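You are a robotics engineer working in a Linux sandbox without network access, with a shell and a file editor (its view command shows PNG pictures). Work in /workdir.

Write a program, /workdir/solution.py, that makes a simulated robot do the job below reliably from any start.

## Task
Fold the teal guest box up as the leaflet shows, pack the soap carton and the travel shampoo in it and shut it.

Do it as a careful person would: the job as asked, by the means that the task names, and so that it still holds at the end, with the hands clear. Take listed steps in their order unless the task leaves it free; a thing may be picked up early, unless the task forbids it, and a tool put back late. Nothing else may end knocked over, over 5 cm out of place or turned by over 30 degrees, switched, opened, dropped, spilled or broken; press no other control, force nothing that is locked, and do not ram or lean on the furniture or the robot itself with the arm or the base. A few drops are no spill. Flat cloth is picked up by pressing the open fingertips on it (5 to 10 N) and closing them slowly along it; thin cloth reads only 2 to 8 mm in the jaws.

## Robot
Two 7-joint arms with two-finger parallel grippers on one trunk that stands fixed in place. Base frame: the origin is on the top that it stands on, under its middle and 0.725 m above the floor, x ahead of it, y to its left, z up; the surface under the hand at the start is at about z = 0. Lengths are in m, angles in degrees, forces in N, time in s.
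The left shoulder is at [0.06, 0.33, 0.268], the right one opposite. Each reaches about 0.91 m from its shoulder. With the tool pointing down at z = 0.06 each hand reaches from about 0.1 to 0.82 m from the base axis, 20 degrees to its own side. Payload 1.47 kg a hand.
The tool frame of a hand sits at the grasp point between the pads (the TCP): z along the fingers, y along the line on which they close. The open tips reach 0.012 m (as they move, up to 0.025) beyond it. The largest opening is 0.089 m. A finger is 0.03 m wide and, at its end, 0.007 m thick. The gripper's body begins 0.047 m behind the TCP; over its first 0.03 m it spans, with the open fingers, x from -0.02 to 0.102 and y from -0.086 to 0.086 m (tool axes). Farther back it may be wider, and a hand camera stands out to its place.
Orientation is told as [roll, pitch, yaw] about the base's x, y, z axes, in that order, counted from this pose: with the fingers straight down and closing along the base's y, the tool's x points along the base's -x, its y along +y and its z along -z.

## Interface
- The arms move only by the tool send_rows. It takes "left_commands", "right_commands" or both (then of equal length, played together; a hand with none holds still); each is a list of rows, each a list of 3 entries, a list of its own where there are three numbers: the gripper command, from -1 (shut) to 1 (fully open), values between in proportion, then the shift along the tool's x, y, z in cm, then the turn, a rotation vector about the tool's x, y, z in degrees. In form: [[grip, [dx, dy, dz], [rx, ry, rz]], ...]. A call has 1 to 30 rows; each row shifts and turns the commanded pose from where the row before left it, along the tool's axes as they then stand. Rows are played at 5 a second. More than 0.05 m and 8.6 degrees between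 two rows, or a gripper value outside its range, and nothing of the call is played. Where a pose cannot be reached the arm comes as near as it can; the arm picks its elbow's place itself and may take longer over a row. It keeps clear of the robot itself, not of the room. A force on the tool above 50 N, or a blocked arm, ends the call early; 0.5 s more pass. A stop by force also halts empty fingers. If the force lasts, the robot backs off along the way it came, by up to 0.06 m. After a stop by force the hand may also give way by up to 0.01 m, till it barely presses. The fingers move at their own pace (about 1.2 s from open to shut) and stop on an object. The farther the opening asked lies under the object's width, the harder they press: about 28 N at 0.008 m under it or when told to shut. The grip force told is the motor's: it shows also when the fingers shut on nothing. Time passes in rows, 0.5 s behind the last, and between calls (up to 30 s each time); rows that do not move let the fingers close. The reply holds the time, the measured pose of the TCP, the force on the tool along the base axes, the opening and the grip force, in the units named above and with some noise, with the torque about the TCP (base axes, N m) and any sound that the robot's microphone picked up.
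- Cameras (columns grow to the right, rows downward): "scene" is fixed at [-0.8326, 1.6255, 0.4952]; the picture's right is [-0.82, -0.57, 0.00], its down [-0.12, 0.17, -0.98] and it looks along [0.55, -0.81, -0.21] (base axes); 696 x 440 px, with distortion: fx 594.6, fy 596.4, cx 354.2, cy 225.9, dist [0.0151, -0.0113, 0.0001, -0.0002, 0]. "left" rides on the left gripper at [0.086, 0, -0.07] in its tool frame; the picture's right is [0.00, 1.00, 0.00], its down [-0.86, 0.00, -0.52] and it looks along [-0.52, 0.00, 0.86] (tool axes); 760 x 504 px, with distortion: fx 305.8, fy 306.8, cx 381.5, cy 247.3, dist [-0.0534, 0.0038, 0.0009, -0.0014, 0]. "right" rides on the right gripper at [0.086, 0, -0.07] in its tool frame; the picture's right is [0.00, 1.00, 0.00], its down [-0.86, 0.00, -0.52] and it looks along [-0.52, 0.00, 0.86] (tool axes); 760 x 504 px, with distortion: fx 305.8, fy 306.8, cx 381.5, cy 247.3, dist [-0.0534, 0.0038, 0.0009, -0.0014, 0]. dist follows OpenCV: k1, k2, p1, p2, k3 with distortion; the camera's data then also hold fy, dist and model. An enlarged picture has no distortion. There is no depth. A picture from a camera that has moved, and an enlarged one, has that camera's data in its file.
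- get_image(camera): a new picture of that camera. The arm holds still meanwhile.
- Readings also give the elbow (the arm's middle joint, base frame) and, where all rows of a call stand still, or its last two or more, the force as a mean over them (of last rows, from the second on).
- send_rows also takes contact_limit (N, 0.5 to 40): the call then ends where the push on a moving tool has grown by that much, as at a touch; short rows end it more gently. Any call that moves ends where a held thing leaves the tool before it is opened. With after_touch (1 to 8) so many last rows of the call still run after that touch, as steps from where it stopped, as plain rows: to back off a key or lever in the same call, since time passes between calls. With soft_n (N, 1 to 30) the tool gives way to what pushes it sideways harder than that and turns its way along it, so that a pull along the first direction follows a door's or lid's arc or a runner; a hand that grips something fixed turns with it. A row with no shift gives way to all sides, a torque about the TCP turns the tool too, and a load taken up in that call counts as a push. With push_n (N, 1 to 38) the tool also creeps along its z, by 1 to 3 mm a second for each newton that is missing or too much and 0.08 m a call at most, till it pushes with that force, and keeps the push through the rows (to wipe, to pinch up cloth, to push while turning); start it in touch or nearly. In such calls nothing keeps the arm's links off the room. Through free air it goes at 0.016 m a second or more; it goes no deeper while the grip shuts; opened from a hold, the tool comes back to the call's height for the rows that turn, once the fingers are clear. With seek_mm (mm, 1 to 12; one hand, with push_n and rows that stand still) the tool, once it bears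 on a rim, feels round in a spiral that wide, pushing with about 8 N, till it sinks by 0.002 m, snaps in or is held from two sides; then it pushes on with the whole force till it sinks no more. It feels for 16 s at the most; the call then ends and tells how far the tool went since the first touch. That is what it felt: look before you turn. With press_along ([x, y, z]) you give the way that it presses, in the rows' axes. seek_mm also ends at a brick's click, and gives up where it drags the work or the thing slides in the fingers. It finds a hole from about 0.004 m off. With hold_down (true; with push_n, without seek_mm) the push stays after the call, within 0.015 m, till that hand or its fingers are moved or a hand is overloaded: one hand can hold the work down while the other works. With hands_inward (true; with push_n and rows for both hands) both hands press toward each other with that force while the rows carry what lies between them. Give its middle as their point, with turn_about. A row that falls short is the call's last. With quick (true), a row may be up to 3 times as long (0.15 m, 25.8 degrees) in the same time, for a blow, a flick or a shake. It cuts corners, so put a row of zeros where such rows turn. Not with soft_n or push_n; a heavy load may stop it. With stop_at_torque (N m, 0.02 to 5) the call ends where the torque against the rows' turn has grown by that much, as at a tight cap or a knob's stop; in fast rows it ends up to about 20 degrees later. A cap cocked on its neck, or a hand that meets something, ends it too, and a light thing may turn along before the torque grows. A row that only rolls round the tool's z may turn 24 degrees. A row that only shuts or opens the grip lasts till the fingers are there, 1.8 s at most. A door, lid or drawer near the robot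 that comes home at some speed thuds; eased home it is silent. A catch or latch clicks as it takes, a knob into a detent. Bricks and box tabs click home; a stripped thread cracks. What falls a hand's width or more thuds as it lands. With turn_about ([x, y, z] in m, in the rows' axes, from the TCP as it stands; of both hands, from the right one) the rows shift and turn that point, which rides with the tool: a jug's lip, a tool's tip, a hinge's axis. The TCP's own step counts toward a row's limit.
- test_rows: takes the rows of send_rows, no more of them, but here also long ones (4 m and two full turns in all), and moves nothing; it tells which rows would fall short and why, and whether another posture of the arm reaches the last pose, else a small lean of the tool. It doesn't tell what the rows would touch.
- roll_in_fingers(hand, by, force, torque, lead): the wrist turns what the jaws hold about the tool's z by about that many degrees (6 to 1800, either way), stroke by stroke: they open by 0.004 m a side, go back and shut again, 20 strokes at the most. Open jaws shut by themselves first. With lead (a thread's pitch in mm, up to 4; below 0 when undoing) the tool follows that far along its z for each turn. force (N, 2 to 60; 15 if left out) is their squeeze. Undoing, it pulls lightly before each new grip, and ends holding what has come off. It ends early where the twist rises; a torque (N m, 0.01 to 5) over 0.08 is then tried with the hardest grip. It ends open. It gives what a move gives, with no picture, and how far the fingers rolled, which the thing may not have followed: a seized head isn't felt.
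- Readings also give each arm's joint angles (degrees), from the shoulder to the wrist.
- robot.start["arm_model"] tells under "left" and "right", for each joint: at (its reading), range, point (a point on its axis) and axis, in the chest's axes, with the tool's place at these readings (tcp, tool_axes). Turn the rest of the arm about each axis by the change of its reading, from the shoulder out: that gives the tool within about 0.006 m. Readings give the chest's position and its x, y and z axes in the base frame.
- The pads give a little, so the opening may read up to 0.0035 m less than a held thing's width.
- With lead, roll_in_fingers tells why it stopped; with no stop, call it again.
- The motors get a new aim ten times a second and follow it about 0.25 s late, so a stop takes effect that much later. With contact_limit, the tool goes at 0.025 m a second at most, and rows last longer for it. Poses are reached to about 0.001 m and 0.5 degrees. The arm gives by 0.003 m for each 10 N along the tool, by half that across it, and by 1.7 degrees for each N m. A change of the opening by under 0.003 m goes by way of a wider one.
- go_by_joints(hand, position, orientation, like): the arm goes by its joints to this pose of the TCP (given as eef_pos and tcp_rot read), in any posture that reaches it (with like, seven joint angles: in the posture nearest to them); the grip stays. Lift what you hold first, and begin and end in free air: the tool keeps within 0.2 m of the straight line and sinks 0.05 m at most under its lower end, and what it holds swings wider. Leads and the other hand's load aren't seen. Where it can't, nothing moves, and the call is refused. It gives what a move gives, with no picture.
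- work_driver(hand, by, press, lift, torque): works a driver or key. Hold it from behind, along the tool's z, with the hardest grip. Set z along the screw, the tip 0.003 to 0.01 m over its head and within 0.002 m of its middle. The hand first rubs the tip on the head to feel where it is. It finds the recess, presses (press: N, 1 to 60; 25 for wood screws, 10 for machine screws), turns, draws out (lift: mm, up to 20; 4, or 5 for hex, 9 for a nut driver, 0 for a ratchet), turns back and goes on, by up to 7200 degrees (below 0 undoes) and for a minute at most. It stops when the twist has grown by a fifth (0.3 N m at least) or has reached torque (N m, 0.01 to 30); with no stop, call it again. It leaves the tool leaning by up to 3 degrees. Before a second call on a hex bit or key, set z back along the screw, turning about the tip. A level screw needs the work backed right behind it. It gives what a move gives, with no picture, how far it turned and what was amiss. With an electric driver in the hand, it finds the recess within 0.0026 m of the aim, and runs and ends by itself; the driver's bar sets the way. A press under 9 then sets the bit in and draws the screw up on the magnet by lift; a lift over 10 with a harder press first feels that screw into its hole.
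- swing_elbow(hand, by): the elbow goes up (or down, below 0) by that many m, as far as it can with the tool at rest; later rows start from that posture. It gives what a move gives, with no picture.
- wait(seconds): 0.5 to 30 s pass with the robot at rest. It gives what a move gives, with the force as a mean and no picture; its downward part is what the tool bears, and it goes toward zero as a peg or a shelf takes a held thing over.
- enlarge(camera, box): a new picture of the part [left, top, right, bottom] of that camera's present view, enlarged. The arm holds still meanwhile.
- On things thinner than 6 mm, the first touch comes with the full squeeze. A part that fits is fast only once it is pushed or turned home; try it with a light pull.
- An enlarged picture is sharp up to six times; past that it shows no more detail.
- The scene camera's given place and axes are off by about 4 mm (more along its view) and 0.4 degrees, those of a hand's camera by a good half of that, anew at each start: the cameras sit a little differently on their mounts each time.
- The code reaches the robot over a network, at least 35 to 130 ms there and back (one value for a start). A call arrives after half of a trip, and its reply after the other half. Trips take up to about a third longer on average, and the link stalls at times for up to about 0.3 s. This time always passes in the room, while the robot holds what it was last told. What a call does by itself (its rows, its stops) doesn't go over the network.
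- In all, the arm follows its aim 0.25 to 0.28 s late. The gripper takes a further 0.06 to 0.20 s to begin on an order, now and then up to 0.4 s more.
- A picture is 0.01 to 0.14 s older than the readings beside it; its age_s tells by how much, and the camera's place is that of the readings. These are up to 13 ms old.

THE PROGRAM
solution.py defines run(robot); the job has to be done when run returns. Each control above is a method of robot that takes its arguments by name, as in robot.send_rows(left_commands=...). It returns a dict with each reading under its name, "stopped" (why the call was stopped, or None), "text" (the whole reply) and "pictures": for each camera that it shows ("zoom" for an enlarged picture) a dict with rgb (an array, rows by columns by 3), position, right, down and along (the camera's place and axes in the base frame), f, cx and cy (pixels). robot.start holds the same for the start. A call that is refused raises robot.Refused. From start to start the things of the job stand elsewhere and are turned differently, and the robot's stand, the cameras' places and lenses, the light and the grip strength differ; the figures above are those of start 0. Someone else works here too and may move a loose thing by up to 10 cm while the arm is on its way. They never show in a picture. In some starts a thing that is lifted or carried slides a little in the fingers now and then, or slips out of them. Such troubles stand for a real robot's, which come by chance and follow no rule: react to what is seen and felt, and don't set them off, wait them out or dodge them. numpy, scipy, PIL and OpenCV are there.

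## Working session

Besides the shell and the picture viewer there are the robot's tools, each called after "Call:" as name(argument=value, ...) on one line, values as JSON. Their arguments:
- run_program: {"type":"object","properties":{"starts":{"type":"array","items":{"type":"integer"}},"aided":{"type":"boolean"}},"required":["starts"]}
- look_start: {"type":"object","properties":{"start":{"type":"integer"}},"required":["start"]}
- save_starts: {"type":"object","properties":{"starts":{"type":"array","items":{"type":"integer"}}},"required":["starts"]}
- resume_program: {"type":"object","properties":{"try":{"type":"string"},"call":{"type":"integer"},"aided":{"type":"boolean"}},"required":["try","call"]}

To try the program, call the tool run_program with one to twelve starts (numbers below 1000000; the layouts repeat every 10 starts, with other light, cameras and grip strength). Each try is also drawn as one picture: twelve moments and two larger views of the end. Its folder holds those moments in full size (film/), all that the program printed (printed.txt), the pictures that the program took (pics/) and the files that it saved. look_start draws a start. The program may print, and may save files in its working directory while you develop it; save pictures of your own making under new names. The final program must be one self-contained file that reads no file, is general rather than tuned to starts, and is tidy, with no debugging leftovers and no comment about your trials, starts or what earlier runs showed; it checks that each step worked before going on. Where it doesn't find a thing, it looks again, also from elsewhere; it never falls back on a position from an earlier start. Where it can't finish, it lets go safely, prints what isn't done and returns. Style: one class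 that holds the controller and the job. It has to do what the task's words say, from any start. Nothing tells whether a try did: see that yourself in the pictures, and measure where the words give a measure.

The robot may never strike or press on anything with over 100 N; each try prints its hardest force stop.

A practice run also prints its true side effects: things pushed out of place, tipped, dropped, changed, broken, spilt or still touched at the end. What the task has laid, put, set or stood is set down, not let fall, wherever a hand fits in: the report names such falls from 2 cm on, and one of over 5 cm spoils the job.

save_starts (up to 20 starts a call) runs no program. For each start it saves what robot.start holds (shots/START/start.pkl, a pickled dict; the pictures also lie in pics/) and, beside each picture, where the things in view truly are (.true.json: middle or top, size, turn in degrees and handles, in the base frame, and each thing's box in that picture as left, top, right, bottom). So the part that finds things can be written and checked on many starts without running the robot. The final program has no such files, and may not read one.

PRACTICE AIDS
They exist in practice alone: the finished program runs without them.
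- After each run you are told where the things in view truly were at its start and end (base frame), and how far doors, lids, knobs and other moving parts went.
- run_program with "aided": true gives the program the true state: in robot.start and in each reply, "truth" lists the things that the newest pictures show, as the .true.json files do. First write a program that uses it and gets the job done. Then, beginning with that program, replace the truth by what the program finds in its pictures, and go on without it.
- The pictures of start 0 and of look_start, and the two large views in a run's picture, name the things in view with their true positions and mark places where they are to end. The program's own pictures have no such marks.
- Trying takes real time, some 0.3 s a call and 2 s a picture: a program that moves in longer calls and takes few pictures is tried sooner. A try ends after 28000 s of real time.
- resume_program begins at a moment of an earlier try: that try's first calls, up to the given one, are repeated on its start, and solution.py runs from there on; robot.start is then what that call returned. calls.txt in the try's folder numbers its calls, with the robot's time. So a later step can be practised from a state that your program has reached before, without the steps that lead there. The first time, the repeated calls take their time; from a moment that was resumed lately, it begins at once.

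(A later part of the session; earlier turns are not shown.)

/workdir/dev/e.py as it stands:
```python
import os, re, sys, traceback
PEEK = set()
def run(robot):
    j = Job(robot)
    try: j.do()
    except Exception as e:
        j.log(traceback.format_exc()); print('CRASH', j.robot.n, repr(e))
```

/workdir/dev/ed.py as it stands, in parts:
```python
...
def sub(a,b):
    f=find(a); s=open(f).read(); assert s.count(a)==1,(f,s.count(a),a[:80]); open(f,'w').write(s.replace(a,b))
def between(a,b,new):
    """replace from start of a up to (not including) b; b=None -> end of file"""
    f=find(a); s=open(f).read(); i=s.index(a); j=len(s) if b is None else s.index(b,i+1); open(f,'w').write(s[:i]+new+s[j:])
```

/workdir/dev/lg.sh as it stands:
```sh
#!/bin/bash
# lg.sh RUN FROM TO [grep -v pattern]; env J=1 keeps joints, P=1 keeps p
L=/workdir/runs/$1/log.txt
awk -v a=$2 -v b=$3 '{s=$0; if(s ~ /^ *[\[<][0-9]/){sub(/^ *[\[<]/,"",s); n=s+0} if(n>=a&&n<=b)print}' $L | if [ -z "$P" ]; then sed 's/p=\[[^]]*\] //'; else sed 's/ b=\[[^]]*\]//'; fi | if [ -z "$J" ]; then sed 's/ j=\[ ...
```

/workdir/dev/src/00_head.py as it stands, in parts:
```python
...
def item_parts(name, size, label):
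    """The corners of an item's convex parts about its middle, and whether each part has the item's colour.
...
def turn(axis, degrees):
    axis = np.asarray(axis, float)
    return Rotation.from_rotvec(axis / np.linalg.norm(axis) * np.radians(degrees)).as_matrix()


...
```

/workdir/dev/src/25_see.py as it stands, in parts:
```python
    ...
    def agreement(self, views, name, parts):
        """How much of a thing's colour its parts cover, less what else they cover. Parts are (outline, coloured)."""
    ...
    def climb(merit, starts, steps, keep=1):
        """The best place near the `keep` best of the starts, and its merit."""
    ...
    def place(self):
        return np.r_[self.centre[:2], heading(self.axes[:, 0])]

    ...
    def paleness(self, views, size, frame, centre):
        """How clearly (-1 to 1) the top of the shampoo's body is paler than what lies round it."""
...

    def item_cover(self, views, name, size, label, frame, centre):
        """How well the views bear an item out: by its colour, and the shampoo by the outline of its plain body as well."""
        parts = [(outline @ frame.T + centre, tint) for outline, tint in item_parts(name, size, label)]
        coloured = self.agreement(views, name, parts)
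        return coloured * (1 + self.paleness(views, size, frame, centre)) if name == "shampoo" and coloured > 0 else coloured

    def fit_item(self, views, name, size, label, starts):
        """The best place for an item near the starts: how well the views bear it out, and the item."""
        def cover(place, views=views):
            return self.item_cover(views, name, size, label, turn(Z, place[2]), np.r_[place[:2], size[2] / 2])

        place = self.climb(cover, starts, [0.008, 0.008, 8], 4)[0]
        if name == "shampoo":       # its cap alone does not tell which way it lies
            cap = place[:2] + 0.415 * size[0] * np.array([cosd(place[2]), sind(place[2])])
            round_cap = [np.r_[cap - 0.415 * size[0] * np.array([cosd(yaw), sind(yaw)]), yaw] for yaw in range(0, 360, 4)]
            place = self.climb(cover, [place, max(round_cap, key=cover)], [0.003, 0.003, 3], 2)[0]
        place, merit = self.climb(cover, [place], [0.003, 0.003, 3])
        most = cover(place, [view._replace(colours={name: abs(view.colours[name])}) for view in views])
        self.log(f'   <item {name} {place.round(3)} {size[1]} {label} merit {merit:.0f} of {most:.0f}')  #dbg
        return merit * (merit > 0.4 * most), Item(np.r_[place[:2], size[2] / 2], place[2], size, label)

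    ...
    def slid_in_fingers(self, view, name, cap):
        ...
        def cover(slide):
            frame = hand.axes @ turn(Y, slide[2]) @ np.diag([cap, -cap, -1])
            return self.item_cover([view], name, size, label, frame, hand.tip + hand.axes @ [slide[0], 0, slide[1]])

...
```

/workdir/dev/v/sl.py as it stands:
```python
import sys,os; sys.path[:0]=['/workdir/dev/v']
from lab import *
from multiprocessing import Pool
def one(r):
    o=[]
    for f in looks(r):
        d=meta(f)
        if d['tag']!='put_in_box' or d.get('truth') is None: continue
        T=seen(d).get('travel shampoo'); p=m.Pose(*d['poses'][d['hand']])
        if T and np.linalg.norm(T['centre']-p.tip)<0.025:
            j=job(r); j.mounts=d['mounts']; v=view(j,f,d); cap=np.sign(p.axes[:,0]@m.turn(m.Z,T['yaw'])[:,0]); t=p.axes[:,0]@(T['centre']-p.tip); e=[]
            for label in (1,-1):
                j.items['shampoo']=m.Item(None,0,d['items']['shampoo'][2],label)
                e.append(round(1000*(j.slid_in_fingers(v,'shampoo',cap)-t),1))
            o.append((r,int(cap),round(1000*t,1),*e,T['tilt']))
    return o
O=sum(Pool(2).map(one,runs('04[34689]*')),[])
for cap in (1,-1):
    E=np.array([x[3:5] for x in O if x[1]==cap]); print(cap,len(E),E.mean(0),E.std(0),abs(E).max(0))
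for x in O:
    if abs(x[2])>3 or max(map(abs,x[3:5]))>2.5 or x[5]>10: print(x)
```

View /tmp/a.png

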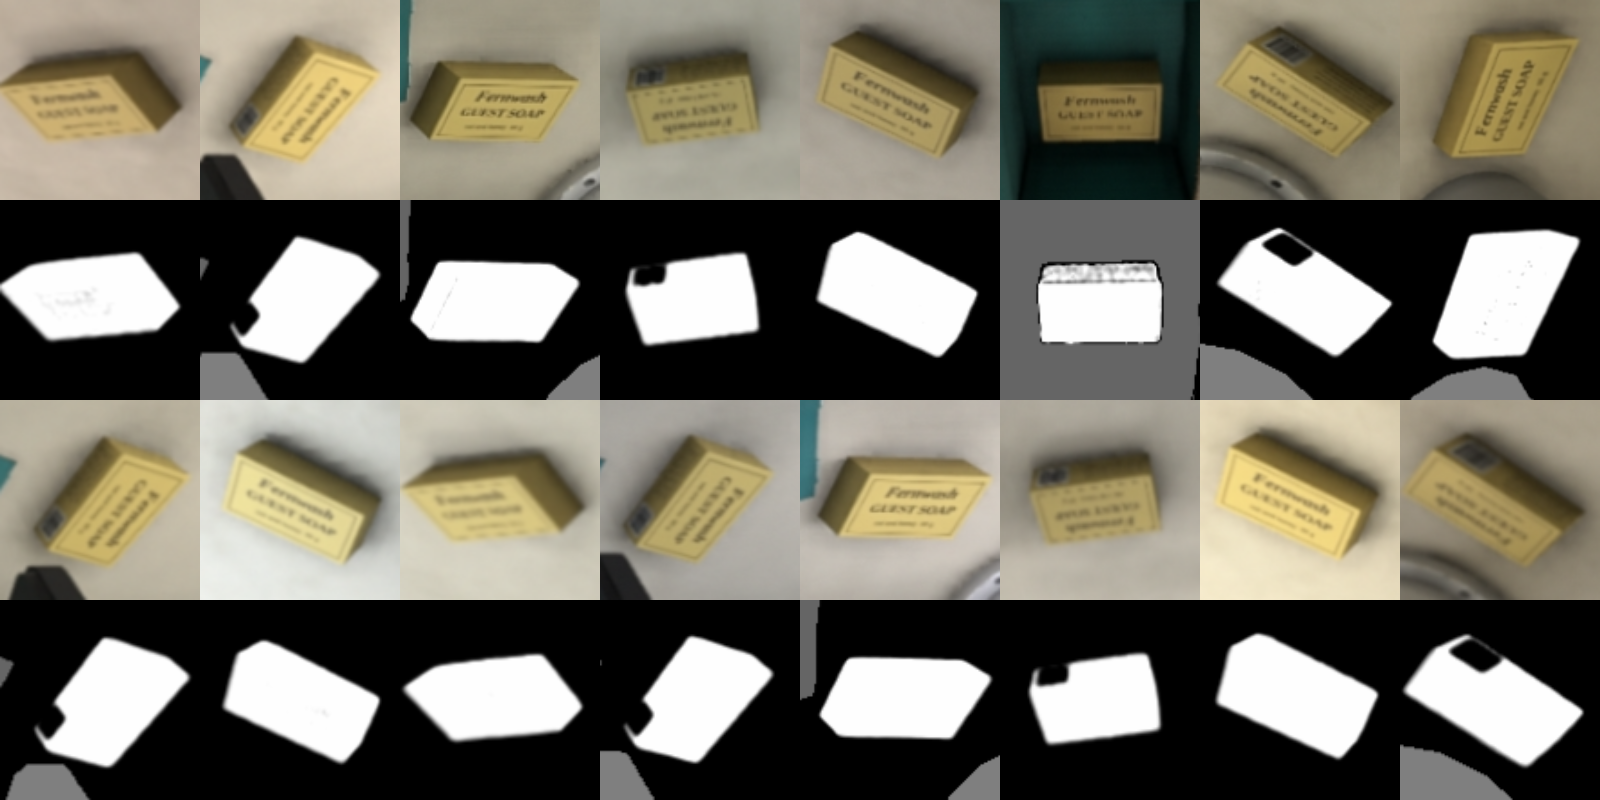

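```bash
cd /workdir; grep -H "<slid shampoo" runs/048_start507/log.txt runs/049_start6{05,14,15}/log.txt; P=1 W=220 dev/lg.sh 049_start614 12 52 'way|test|route|survey' | cut -c1-170; echo; P=1 W=220 dev/lg.sh 049_start607 318 350 'way|test|route|survey r|survey l' | cut -c1-170
```

```text
runs/048_start507/log.txt:   <slid shampoo [ 0.0015  0.0006 -0.29  ] 4495
runs/049_start605/log.txt:   <slid shampoo [0.0003 0.0006 0.8685] 4451
runs/049_start614/log.txt:   <slid shampoo [-0.0004  0.0008 -0.0271] 4725
runs/049_start615/log.txt:   <slid shampoo [0.0001 0.0007 0.6356] 4334
18 travel<pick<move_away r p=[0.29 -0.141 0.21] e=[-0.1 -1.1 0.1]/0 F=[-0.3,1.0,1.0] w=58.2 
 <route right [0.001]
19 by_joints<travel<pick r p=[0.171 -0.224 0.1] e=[-0.4 -0.3 0.2]/0 F=[-0.6,0.0,-0.5] w=58.2 
20 travel<pick<move_away r p=[0.172 -0.224 0.064] e=[-0.1 -0.6 -0.3]/0 F=[0.3,0.2,0.8] w=58.2 
 <21> check_item<pick: box=[0.18,0.03,0.001] yaw=27.0 tilt=0
 <item shampoo [0.084 -0.205 169.102] 0.042 merit 1554 area 1623
 <item shampoo [0.101 -0.245 47.345] 0.022 merit 483 area 946
 <item shampoo [0.084 -0.205 168.816] 0.042 merit 1551 area 1594
22 pick<move_away r p=[0.144 -0.218 0.043] e=[-0.5 -0.8 -0.]/0 F=[-1.1,-0.8,-0.6] w=58.2 
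23 pick<move_away r p=[0.132 -0.216 0.034] e=[22.6 -5.3 18.8]/0 F=[0.7,-0.5,0.4] w=58.2 row 5 (right hand): touch
 <23> MISHAP a finger came down on the shampoo
24 rise<hands_off r p=[0.133 -0.214 0.1] e=[0.9 1.8 0.1]/0 F=[0.0,0.1,-0.9] w=58.2 
25 by_joints<true_up<rise r p=[0.132 -0.215 0.1] e=[0.2 0.2 0.]/0 F=[0.0,-0.8,1.0] w=58.2 
26 travel<survey l p=[0.3 0.16 0.241] e=[0.3 0.2 0.7]/0 F=[0.5,-0.4,-0.9] w=88.9 
27 travel<survey r p=[0.133 -0.215 0.099] e=[0.6 0.5 -0.5]/0 F=[0.0,-0.3,0.1] w=88.9 
 <route right [0.001]
28 by_joints<travel<survey r p=[0.3 -0.16 0.24] e=[-0.3 -0.3 0.1]/0 F=[0.0,0.4,-0.6] w=88.9 
 <29> survey: box=[0.18,0.03,0.001] yaw=27.0 tilt=0
 <30> survey: box=[0.18,0.03,0.001] yaw=27.0 tilt=0
31 travel<survey l p=[0.291 0.14 0.211] e=[1.1 0.1 0.5]/0 F=[-0.2,-0.3,-0.2] w=88.9 
 <route right [0.001]
32 by_joints<travel<survey r p=[0.29 -0.14 0.24] e=[-0.3 0.1 0.]/0 F=[0.1,0.2,-0.9] w=88.9 
33 travel<survey r p=[0.291 -0.14 0.211] e=[0.9 -0.1 0.5]/0 F=[-0.2,-0.1,0.1] w=88.9 
 <34> survey: box=[0.18,0.03,0.001] yaw=27.0 tilt=0
 <35> survey: box=[0.18,0.03,0.001] yaw=27.0 tilt=0
 <find_box [np.float64(0.96),np.float64(0.96)]
 <item shampoo [0.155 -0.241 163.486] 0.042 merit 2119 area 2285
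 <item shampoo [0.103 -0.266 71.987] 0.022 merit 530 area 1424
 <item shampoo [0.078 -0.201 158.653] 0.042 merit -358 area 2035
 (35) survey err -0.5 -0.0 -0.3 soap:[0 0] shampoo:[1 0] 
 <way shampoo right 1 0 0 -1.023
 <way shampoo right -1 0 0 -1.023
 <way shampoo right 1 -15 0 -0.045
 <way shampoo right 1 15 0 -1.044
 <way shampoo right -1 -15 0 -0.045
 <way shampoo right -1 15 0 -1.044
 <way shampoo right 1 30 0 -1.045
 <test right [0.212 -0.258 0.08] every row is in reach
 <test right [0.174 -0.246 0.01] every row is in reach
 <way shampoo right -1 -30 0 0.003
 <pick shampoo right -1 -30
38 travel<pick<move_away r p=[0.29 -0.14 0.21] e=[0.4 -0.3 -0.1]/0 F=[-0.2,0.0,0.3] w=68.1 
 <route right [0.001]
39 by_joints<travel<pick r p=[0.213 -0.258 0.1] e=[0.2 0. 0.2]/0 F=[-1.3,0.2,0.3] w=68.1 
40 travel<pick<move_away r p=[0.212 -0.257 0.08] e=[-0.2 0.6 -0.1]/0 F=[1.8,-0.1,-0.8] w=68.1 
 <41> check_item<pick: box=[0.18,0.03,0.001] yaw=27.0 tilt=0
 <item shampoo [0.156 -0.241 162.831] 0.042 merit 892 area 985
 <item shampoo [0.144 -0.241 164.] 0.022 merit 0 area 0
 <item shampoo [0.156 -0.241 162.831] 0.042 merit 894 area 980
42 pick<move_away r p=[0.197 -0.254 0.05] e=[0.4 -0.8 0.3]/0 F=[-0.1,0.2,-0.1] w=68.1 
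43 pick<move_away r p=[0.174 -0.247 0.01] e=[-0.8 -0.5 -0.3]/0 F=[-0.4,0.9,-0.7] w=68.1 
44 set_gap<pick<move_away r p=[0.175 -0.248 0.011] e=[-0.1 -0.7 0.2]/0 F=[-0.2,0.4,-0.1] w=42.0 
45 pick<move_away r p=[0.197 -0.253 0.061] e=[-0.2 0.3 0.1]/0 F=[0.0,-0.9,-1.3] w=42.0 
 <route right [0.001]
46 by_joints<travel<bring_over r p=[0.293 -0.33 0.061] e=[0.7 -0.2 0.3]/0 F=[0.9,-0.7,-0.1] w=42.0 
47 touch_down<put_aside<move_away r p=[0.293 -0.329 0.009] e=[0. 0.7 2.2]/0 F=[0.8,0.0,0.5] w=42.0 row 11 (right hand): touch
48 set_gap<release<put_aside r p=[0.293 -0.329 0.008] e=[0.2 0.9 -0.6]/0 F=[-0.8,0.3,-0.6] w=48.6 
49 rise<release<put_aside r p=[0.291 -0.328 0.1] e=[-1.3 1.2 0.]/0 F=[-0.5,-0.4,-0.6] w=48.6 
50 by_joints<true_up<rise r p=[0.293 -0.33 0.1] e=[0.2 0. -0.]/0 F=[-0.1,0.1,0.6] w=48.6 
 <51> release: box=[0.18,0.03,0.001] yaw=27.0 tilt=0
 (51) REJ 0/0(0) err -0.5 -0.0 -0.3 {'shampoo'}
 <item shampoo [0.281 -0.343 229.916] 0.042 merit 2140 area 2224
 <item shampoo [0.267 -0.314 4.972] 0.022 merit 487 area 1947
 <item shampoo [0.281 -0.343 229.948] 0.042 merit 2140 area 2224
 <51> DONE clear the work place
52 travel<fold_flap<crease_once r p=[0.292 -0.329 0.1] e=[-0.3 0.4 -0.1]/0 F=[-0.4,-0.2,0.5] w=0.0 
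 <route right [0.001]

323 by_joints<true_up<rise l p=[0.29 0.25 0.12] e=[-0.4 -0.2 -0.5]/0 F=[-0.4,-0.2,0.1] w=88.8 
324 travel<pick<pack_one l p=[0.26 0.404 0.085] e=[-0.7 0.6 0.4]/0 F=[0.1,-0.5,0.1] w=67.5 
 <325> check_item<pick: box=[0.293,0.005,0.001] yaw=91.0 tilt=0 BW=89 FW=86 LBE=90 LFE=90 LIW=90 LOW=90 LWT=90 L=-39 RIW=90 ROW=90 RWT=90
 <item shampoo [0.242 0.412 156.148] 0.042 merit 1878 area 1939
 <item shampoo [0.265 0.432 293.452] 0.022 merit 439 area 1539
 <item shampoo [0.242 0.412 156.165] 0.042 merit 1878 area 1939
326 pick<pack_one l p=[0.251 0.407 0.052] e=[-1.1 0.1 1.6]/0 F=[-1.0,-0.4,0.3] w=67.5 
327 pick<pack_one l p=[0.246 0.412 0.021] e=[4.2 -0. 14.3]/0 F=[-0.1,-0.1,1.9] w=68.1 row 9 (left hand): touch
 <327> MISHAP a finger came down on the shampoo
328 rise<hands_off l p=[0.245 0.41 0.219] e=[-1. -1.4 -3.]/0 F=[0.3,-0.7,-0.1] w=67.9 
329 by_joints<true_up<rise l p=[0.246 0.412 0.221] e=[-0.2 -0.1 -0.3]/0 F=[0.6,0.3,0.3] w=67.9 
330 rise<hands_off r p=[0.293 -0.022 0.222] e=[-2.1 1.8 -0.1]/0 F=[0.2,0.3,0.4] w=57.6 CROWD0=0.010 
331 by_joints<true_up<rise r p=[0.296 -0.023 0.222] e=[0.3 0.6 0.1]/0 F=[1.0,-0.2,0.9] w=57.6 CROWD0=0.010 
332 travel<survey r p=[0.295 -0.024 0.222] e=[-0.2 -0.2 0.6]/0 F=[1.0,-0.9,0.3] w=88.8 CROWD0=0.009 
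 <route right [0.01,0.011,0.003]
333 by_joints<travel<survey r p=[0.298 -0.092 0.241] e=[-0.2 -0.1 -0.1]/0 F=[0.1,-0.7,-1.1] w=88.8 
334 by_joints<travel<survey r p=[0.3 -0.16 0.24] e=[0.4 -0.1 -0.2]/0 F=[0.3,0.2,0.2] w=88.8 
335 travel<survey l p=[0.299 0.159 0.241] e=[-1.4 -1.3 0.8]/0 F=[0.3,-0.1,0.5] w=89.0 
 <336> survey: box=[0.293,0.005,0.001] yaw=91.0 tilt=0 LFE=90 LIW=90 LOW=90 LWT=90 RBE=90 RFE=90 RIW=90 ROW=90 RWT=90
 <337> survey: box=[0.293,0.005,0.001] yaw=91.0 tilt=0 LFE=90 LIW=90 LOW=90 LWT=90 RBE=90 RFE=90 RIW=90 ROW=90 RWT=90
338 by_joints<true_up<rise l p=[0.3 0.16 0.24] e=[0.2 -0.3 -0.5]/0 F=[1.2,0.5,-0.5] w=89.0 
 <route left [0.001]
339 by_joints<travel<survey l p=[0.29 0.14 0.24] e=[-0.4 -0.3 -0.4]/0 F=[-0.7,-0.2,0.5] w=89.0 
340 travel<survey l p=[0.29 0.14 0.223] e=[0.2 -0.3 1.]/0 F=[-0.8,1.3,0.1] w=89.0 
 <route right [0.001]
341 by_joints<travel<survey r p=[0.29 -0.139 0.24] e=[0.3 0.6 -0.2]/0 F=[0.5,-0.1,-0.7] w=88.8 
342 travel<survey r p=[0.29 -0.139 0.222] e=[0. 0.5 0.3]/0 F=[0.1,-0.3,-0.3] w=88.8 
 <343> survey: box=[0.293,0.005,0.001] yaw=91.0 tilt=0 LIW=90 LOW=90 LWT=90 L=-39 RBE=90 RFE=90 RIW=90 ROW=90 RWT=90
 <344> survey: box=[0.293,0.005,0.001] yaw=91.0 tilt=0 LIW=90 LOW=90 LWT=90 L=-39 RBE=90 RFE=90 RIW=90 ROW=90 RWT=90
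 <find_box [np.float64(0.88),np.float64(0.88)]
 <item shampoo [0.224 0.484 151.19] 0.042 merit 561 area 587
 <item shampoo [0.265 0.507 267.986] 0.022 merit 173 area 481
 <item shampoo [-0.267 0.608 148.] 0.042 merit 0 area 0
 (344) survey err 0.2 0.7 0.5 soap:[-2 1] shampoo:[0 -1] 
 <test left [0.224 0.484 0.091] every row is in reach
 <test left [0.224 0.484 0.011] every row is in reach
 <way shampoo left 1 0 0 0.008
 <pick shampoo left 1 0
347 travel<pick<pack_one l p=[0.223 0.484 0.092] e=[-1. -0.6 1.]/0 F=[0.1,-0.4,0.3] w=67.6 
 <348> check_item<pick: box=[0.293,0.005,0.001] yaw=91.0 tilt=0 BW=89 FW=86 LBE=90 LFE=90 LIW=90 LOW=90 LWT=90 L=-39 RWT=90
 <item shampoo [0.223 0.485 151.479] 0.042 merit 1558 area 1636
 <item shampoo [0.22 0.484 149.039] 0.022 merit 1197 area 1293
 <item shampoo [0.223 0.485 151.627] 0.042 merit 1561 area 1640
349 pick<pack_one l p=[0.223 0.484 0.056] e=[-0.1 -1.1 0.2]/0 F=[0.3,0.3,-0.8] w=67.6 
350 pick<pack_one l p=[0.223 0.485 0.011] e=[-0.2 0.3 -0.2]/0 F=[0.5,-0.6,-0.2] w=67.6 
```

```bash
cd /workdir/dev; python3 - <<'EOF'
from ed import *
between('''    def item_cover(self, views''','''        place = self.climb(cover, starts, [0.008''','''    def item_colour(self, views, name, size, label, frame, centre):
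        parts = item_parts(name, size, label)
        return self.agreement(views, name, [(outline @ frame.T + centre, tint) for outline, tint in parts])

    def fit_item(self, views, name, size, label, starts):
        """The best place for an item near the starts: how well the views bear it out, and the item."""
        def cover(place, views=views):
            frame, centre = turn(Z, place[2]), np.r_[place[:2], size[2] / 2]
            coloured = self.item_colour(views, name, size, label, frame, centre)
            if name == "soap" or coloured <= 0:
                return coloured
            return coloured * (1 + self.paleness(views, size, frame, centre))

''')
sub('''            return self.item_cover([view], name, size, label, frame,''','''            return self.item_colour([view], name, size, label, frame,''')
EOF
cd ..; python3 dev/build.py dev/e.py; cd dev/v; python3 sl.py; sed -n '/finding soap and shampoo/,$p' ../src/25_see.py
```

```text
2054 lines
1 45 [-1. -1.] [0.8 0.9] [3.  2.6]
-1 4 [0.8 5.4] [0.6 1.3] [1.4 7.4]
('043_start207', 1, np.float64(-3.1), np.float64(-0.7), np.float64(-0.7), 0)
('046_start403', 1, np.float64(-2.4), np.float64(-1.4), np.float64(-2.6), 0)
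('046_start408', 1, np.float64(-3.4), np.float64(-1.9), np.float64(-1.9), 0)
('046_start427', 1, np.float64(-4.4), np.float64(-0.6), np.float64(-0.9), 0)
('048_start501', 1, np.float64(1.0), np.float64(-3.0), np.float64(-2.1), 0)
('048_start507', -1, np.float64(0.0), np.float64(1.4), np.float64(4.5), 3)
('048_start509', 1, np.float64(3.5), np.float64(-1.3), np.float64(-1.2), 1)
('049_start600', 1, np.float64(3.2), np.float64(-2.1), np.float64(-2.3), 0)
('049_start603', 1, np.float64(1.6), np.float64(0.0), np.float64(0.0), 90)
('049_start605', -1, np.float64(0.2), np.float64(0.1), np.float64(7.4), 0)
('049_start608', 1, np.float64(1.9), np.float64(-2.7), np.float64(-2.2), 0)
('049_start614', -1, np.float64(-0.7), np.float64(0.3), np.float64(5.5), 0)
('049_start615', -1, np.float64(-1.1), np.float64(1.2), np.float64(4.2), 0)
    # ------------------------------------------------------------------ finding soap and shampoo

    def colour_spots(self, views, name):
        """The places on the table over which the views show patches of an item's colour, largest first."""
        spots = []
        for view in views:
            mask = cv2.morphologyEx(np.uint8(view.colours[name] > 0.3), cv2.MORPH_OPEN, np.ones((3, 3)))
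            _, _, stats, middles = cv2.connectedComponentsWithStats(mask)
            for area, ray in zip(stats[1:, cv2.CC_STAT_AREA], self.rays(view, middles[1:])):
                spot = view.place + ray * (0.015 - view.place[2]) / min(ray[2], -1e-6)
                if area > 12 and -0.08 < spot[0] < 0.5 and abs(spot[1]) < 0.9:
                    spots.append((area, spot[:2]))
        return [spot for _, spot in sorted(spots, key=lambda spot: -spot[0])]

    def paleness(self, views, size, frame, centre):
        """How clearly (-1 to 1) the top of the shampoo's body is paler than what lies round it."""
        edge = [(x, side / 2, 0, side) for x in np.linspace(-0.45, 0.29, 8) for side in (-1, 1)]
        edge = np.array(edge + [(-0.485, y, -1, 0) for y in (-0.3, -0.1, 0.1, 0.3)])
        points = np.c_[edge[:, :2], np.full(len(edge), 0.5)] * size @ frame.T + centre
        outward = 0.003 * edge[:, 2:] @ frame[:, :2].T
        pixels = [np.float32([self.project(view, points + side * outward)[0] for side in (-1, 1)]) for view in views]
        inside, outside = np.hstack([cv2.remap(view.light, spots, None, cv2.INTER_LINEAR, borderValue=np.nan)
                                     for view, spots in zip(views, pixels)])
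        steps = np.clip((inside - outside) / 0.15, -1, 1)
        return np.nansum(steps) / max(np.isfinite(steps).sum(), len(edge))

    def item_colour(self, views, name, size, label, frame, centre):
        parts = item_parts(name, size, label)
        return self.agreement(views, name, [(outline @ frame.T + centre, tint) for outline, tint in parts])

    def fit_item(self, views, name, size, label, starts):
        """The best place for an item near the starts: how well the views bear it out, and the item."""
        def cover(place, views=views):
            frame, centre = turn(Z, place[2]), np.r_[place[:2], size[2] / 2]
            coloured = self.item_colour(views, name, size, label, frame, centre)
            if name == "soap" or coloured <= 0:
                return coloured
            return coloured * (1 + self.paleness(views, size, frame, centre))

        place = self.climb(cover, starts, [0.008, 0.008, 8], 4)[0]
        if name == "shampoo":       # its cap alone does not tell which way it lies
            cap = place[:2] + 0.415 * size[0] * np.array([cosd(place[2]), sind(place[2])])
            round_cap = [np.r_[cap - 0.415 * size[0] * np.array([cosd(yaw), sind(yaw)]), yaw] for yaw in range(0, 360, 4)]
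            place = self.climb(cover, [place, max(round_cap, key=cover)], [0.003, 0.003, 3], 2)[0]
        place, merit = self.climb(cover, [place], [0.003, 0.003, 3])
        most = cover(place, [view._replace(colours={name: abs(view.colours[name])}) for view in views])
        self.log(f'   <item {name} {place.round(3)} {size[1]} {label} merit {merit:.0f} of {most:.0f}')  #dbg
        return merit * (merit > 0.4 * most), Item(np.r_[place[:2], size[2] / 2], place[2], size, label)

    def find_item(self, views, name, share=1.0):
        """Notes where an item lies, on any face. False if the views do not show enough of it."""
        known, spots = self.items.get(name), self.colour_spots(views, name)[:5]
        if not spots:
            return False
        length, width, height = known.size if known else ITEMS[name]
        starts = [np.r_[spot - offset * length * np.array([cosd(yaw), sind(yaw)]), yaw] for spot in spots
                  for offset in ((0.42, -0.4) if name == "shampoo" else (0.1,)) for yaw in range(0, 360, 12)]
        guesses = [(1.0, (length, width, height), starts), (0.78, (length, height, width), starts)]
        if known:
            guesses.append((1.25, known.size, [np.r_[known.centre[:2], known.yaw]]))
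        found = [(trust, *self.fit_item(views, name, size, label, starts))
                 for trust, size, starts in guesses for label in ((1, -1) if name == "shampoo" else (1,))]
        _, merit, item = max(found, key=lambda option: option[0] * option[1])
        if merit > share * ENOUGH_OF[name]:
            self.items[name] = item
        return merit > share * ENOUGH_OF[name]

    def slid_in_fingers(self, view, name, cap):
        """How far (m) a held item's middle lies from the fingertips along the hand's x; its cap is on the side `cap`."""
        hand, (_, _, size, label) = self.measured(view.hand), self.items[name]

        def cover(slide):
            frame = hand.axes @ turn(Y, slide[2]) @ np.diag([cap, -cap, -1])
            return self.item_colour([view], name, size, label, frame, hand.tip + hand.axes @ [slide[0], 0, slide[1]])

        starts = [np.array([along, 0.0, pitch]) for along in np.arange(-0.024, 0.025, 0.006) for pitch in (-15, 0, 15)]
        slide = self.climb(lambda slide: cover(slide) * (1 - abs(slide) @ [0, 5, 0.002]), starts, [0.003, 0.003, 4], 2)[0]
        self.log(f'   <slid {name} {slide.round(4)} {cover(slide):.0f}')  #dbg
        return slide[0]
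```

```bash
cd /workdir/dev/v; python3 ev.py /tmp/o_new.pkl "c[0]>'048'"; cd /workdir; TH=0.012 python3 dev/fake.py 0 4 7 2>&1 | tail -20
```

```text
survey 61 found 52 pos med/90/max [1.8 2.7 3.7] yaw [0.9 2.1 3.3] side wrong 0.0 time 1.59
check 59 found 58 pos med/90/max [ 1.5  2.6 87.5] yaw [  0.4   1.4 171.2] side wrong 0.0 time 0.74
relea 41 found 41 pos med/90/max [1.6 2.5 3.2] yaw [0.2 0.6 1. ] side wrong 0.0 time 0.75
048_start508 check 376 1 True 0 False None
049_start604 check 159 1 True 180 True [ 87.5 171.2   0. ]
   <pick shampoo right 1 -52 <carry left 0.007000000000000001 10 <pick soap left -1 -15 <pick soap left 1 0 <pick shampoo right 1 0 drags 0
   over x/z/wall: shampoo r-52 0.290 0.099 -0.095 | soap l-15 0.290 0.065 -0.157 | soap l0 0.290 0.087 -0.323 | shampoo r0 0.307 0.108 0.030
     sweep_front_ear<crease_front_ears<do hands -dist -0.013
     let_go<stroke_down<roll_side r crowd0 0.048
     rise<travel<press_rim r crowd0 0.062
     travel<press_rim<press_home r crowd0 0.061
     rise<travel<travel r crowd0 0.115
     travel<travel<travel r crowd0 0.120
     travel<travel<travel r dip 0.122
[226 452s] press_rim<press_home<lock_side l p=[0.2 [0. 0. 0.] w=60.0 j=[ 28  -9  19 156   6  33 132]  heard: click, click
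[247 500s] press_rim<press_home<lock_side r p=[ 0. [0. 0. 0.] w=60.0 j=[-13 -18  63 155  27  37 117]  heard: click, click
The box is folded, packed and shut.
== 7 t= 19 38 88 156 374 501 572 655 682 calls 344 looks 38 cpu 11
   <pick soap right 1 30 <carry left 0.0088 4 <pick soap right 1 0 <pick shampoo left -1 -15 <pick shampoo left -1 0 drags 0
   over x/z/wall: soap r30 0.290 0.064 -0.191 | soap r0 0.290 0.089 -0.120 | shampoo l-15 0.280 0.074 -0.076 | shampoo l0 0.293 0.104 -0.142
     fold_flap<raise_a_handle<crease_front_wall hands -dist -0.011
     sweep_front_ear<crease_front_ears<do hands -dist -0.013
     pinch<crease_lid_flaps<prepare_lid hands -dist -0.016
     set_gap<grip_card<pinch hands -dist -0.016
     set_gap<let_go<crease_lid_flaps hands -dist -0.016
```

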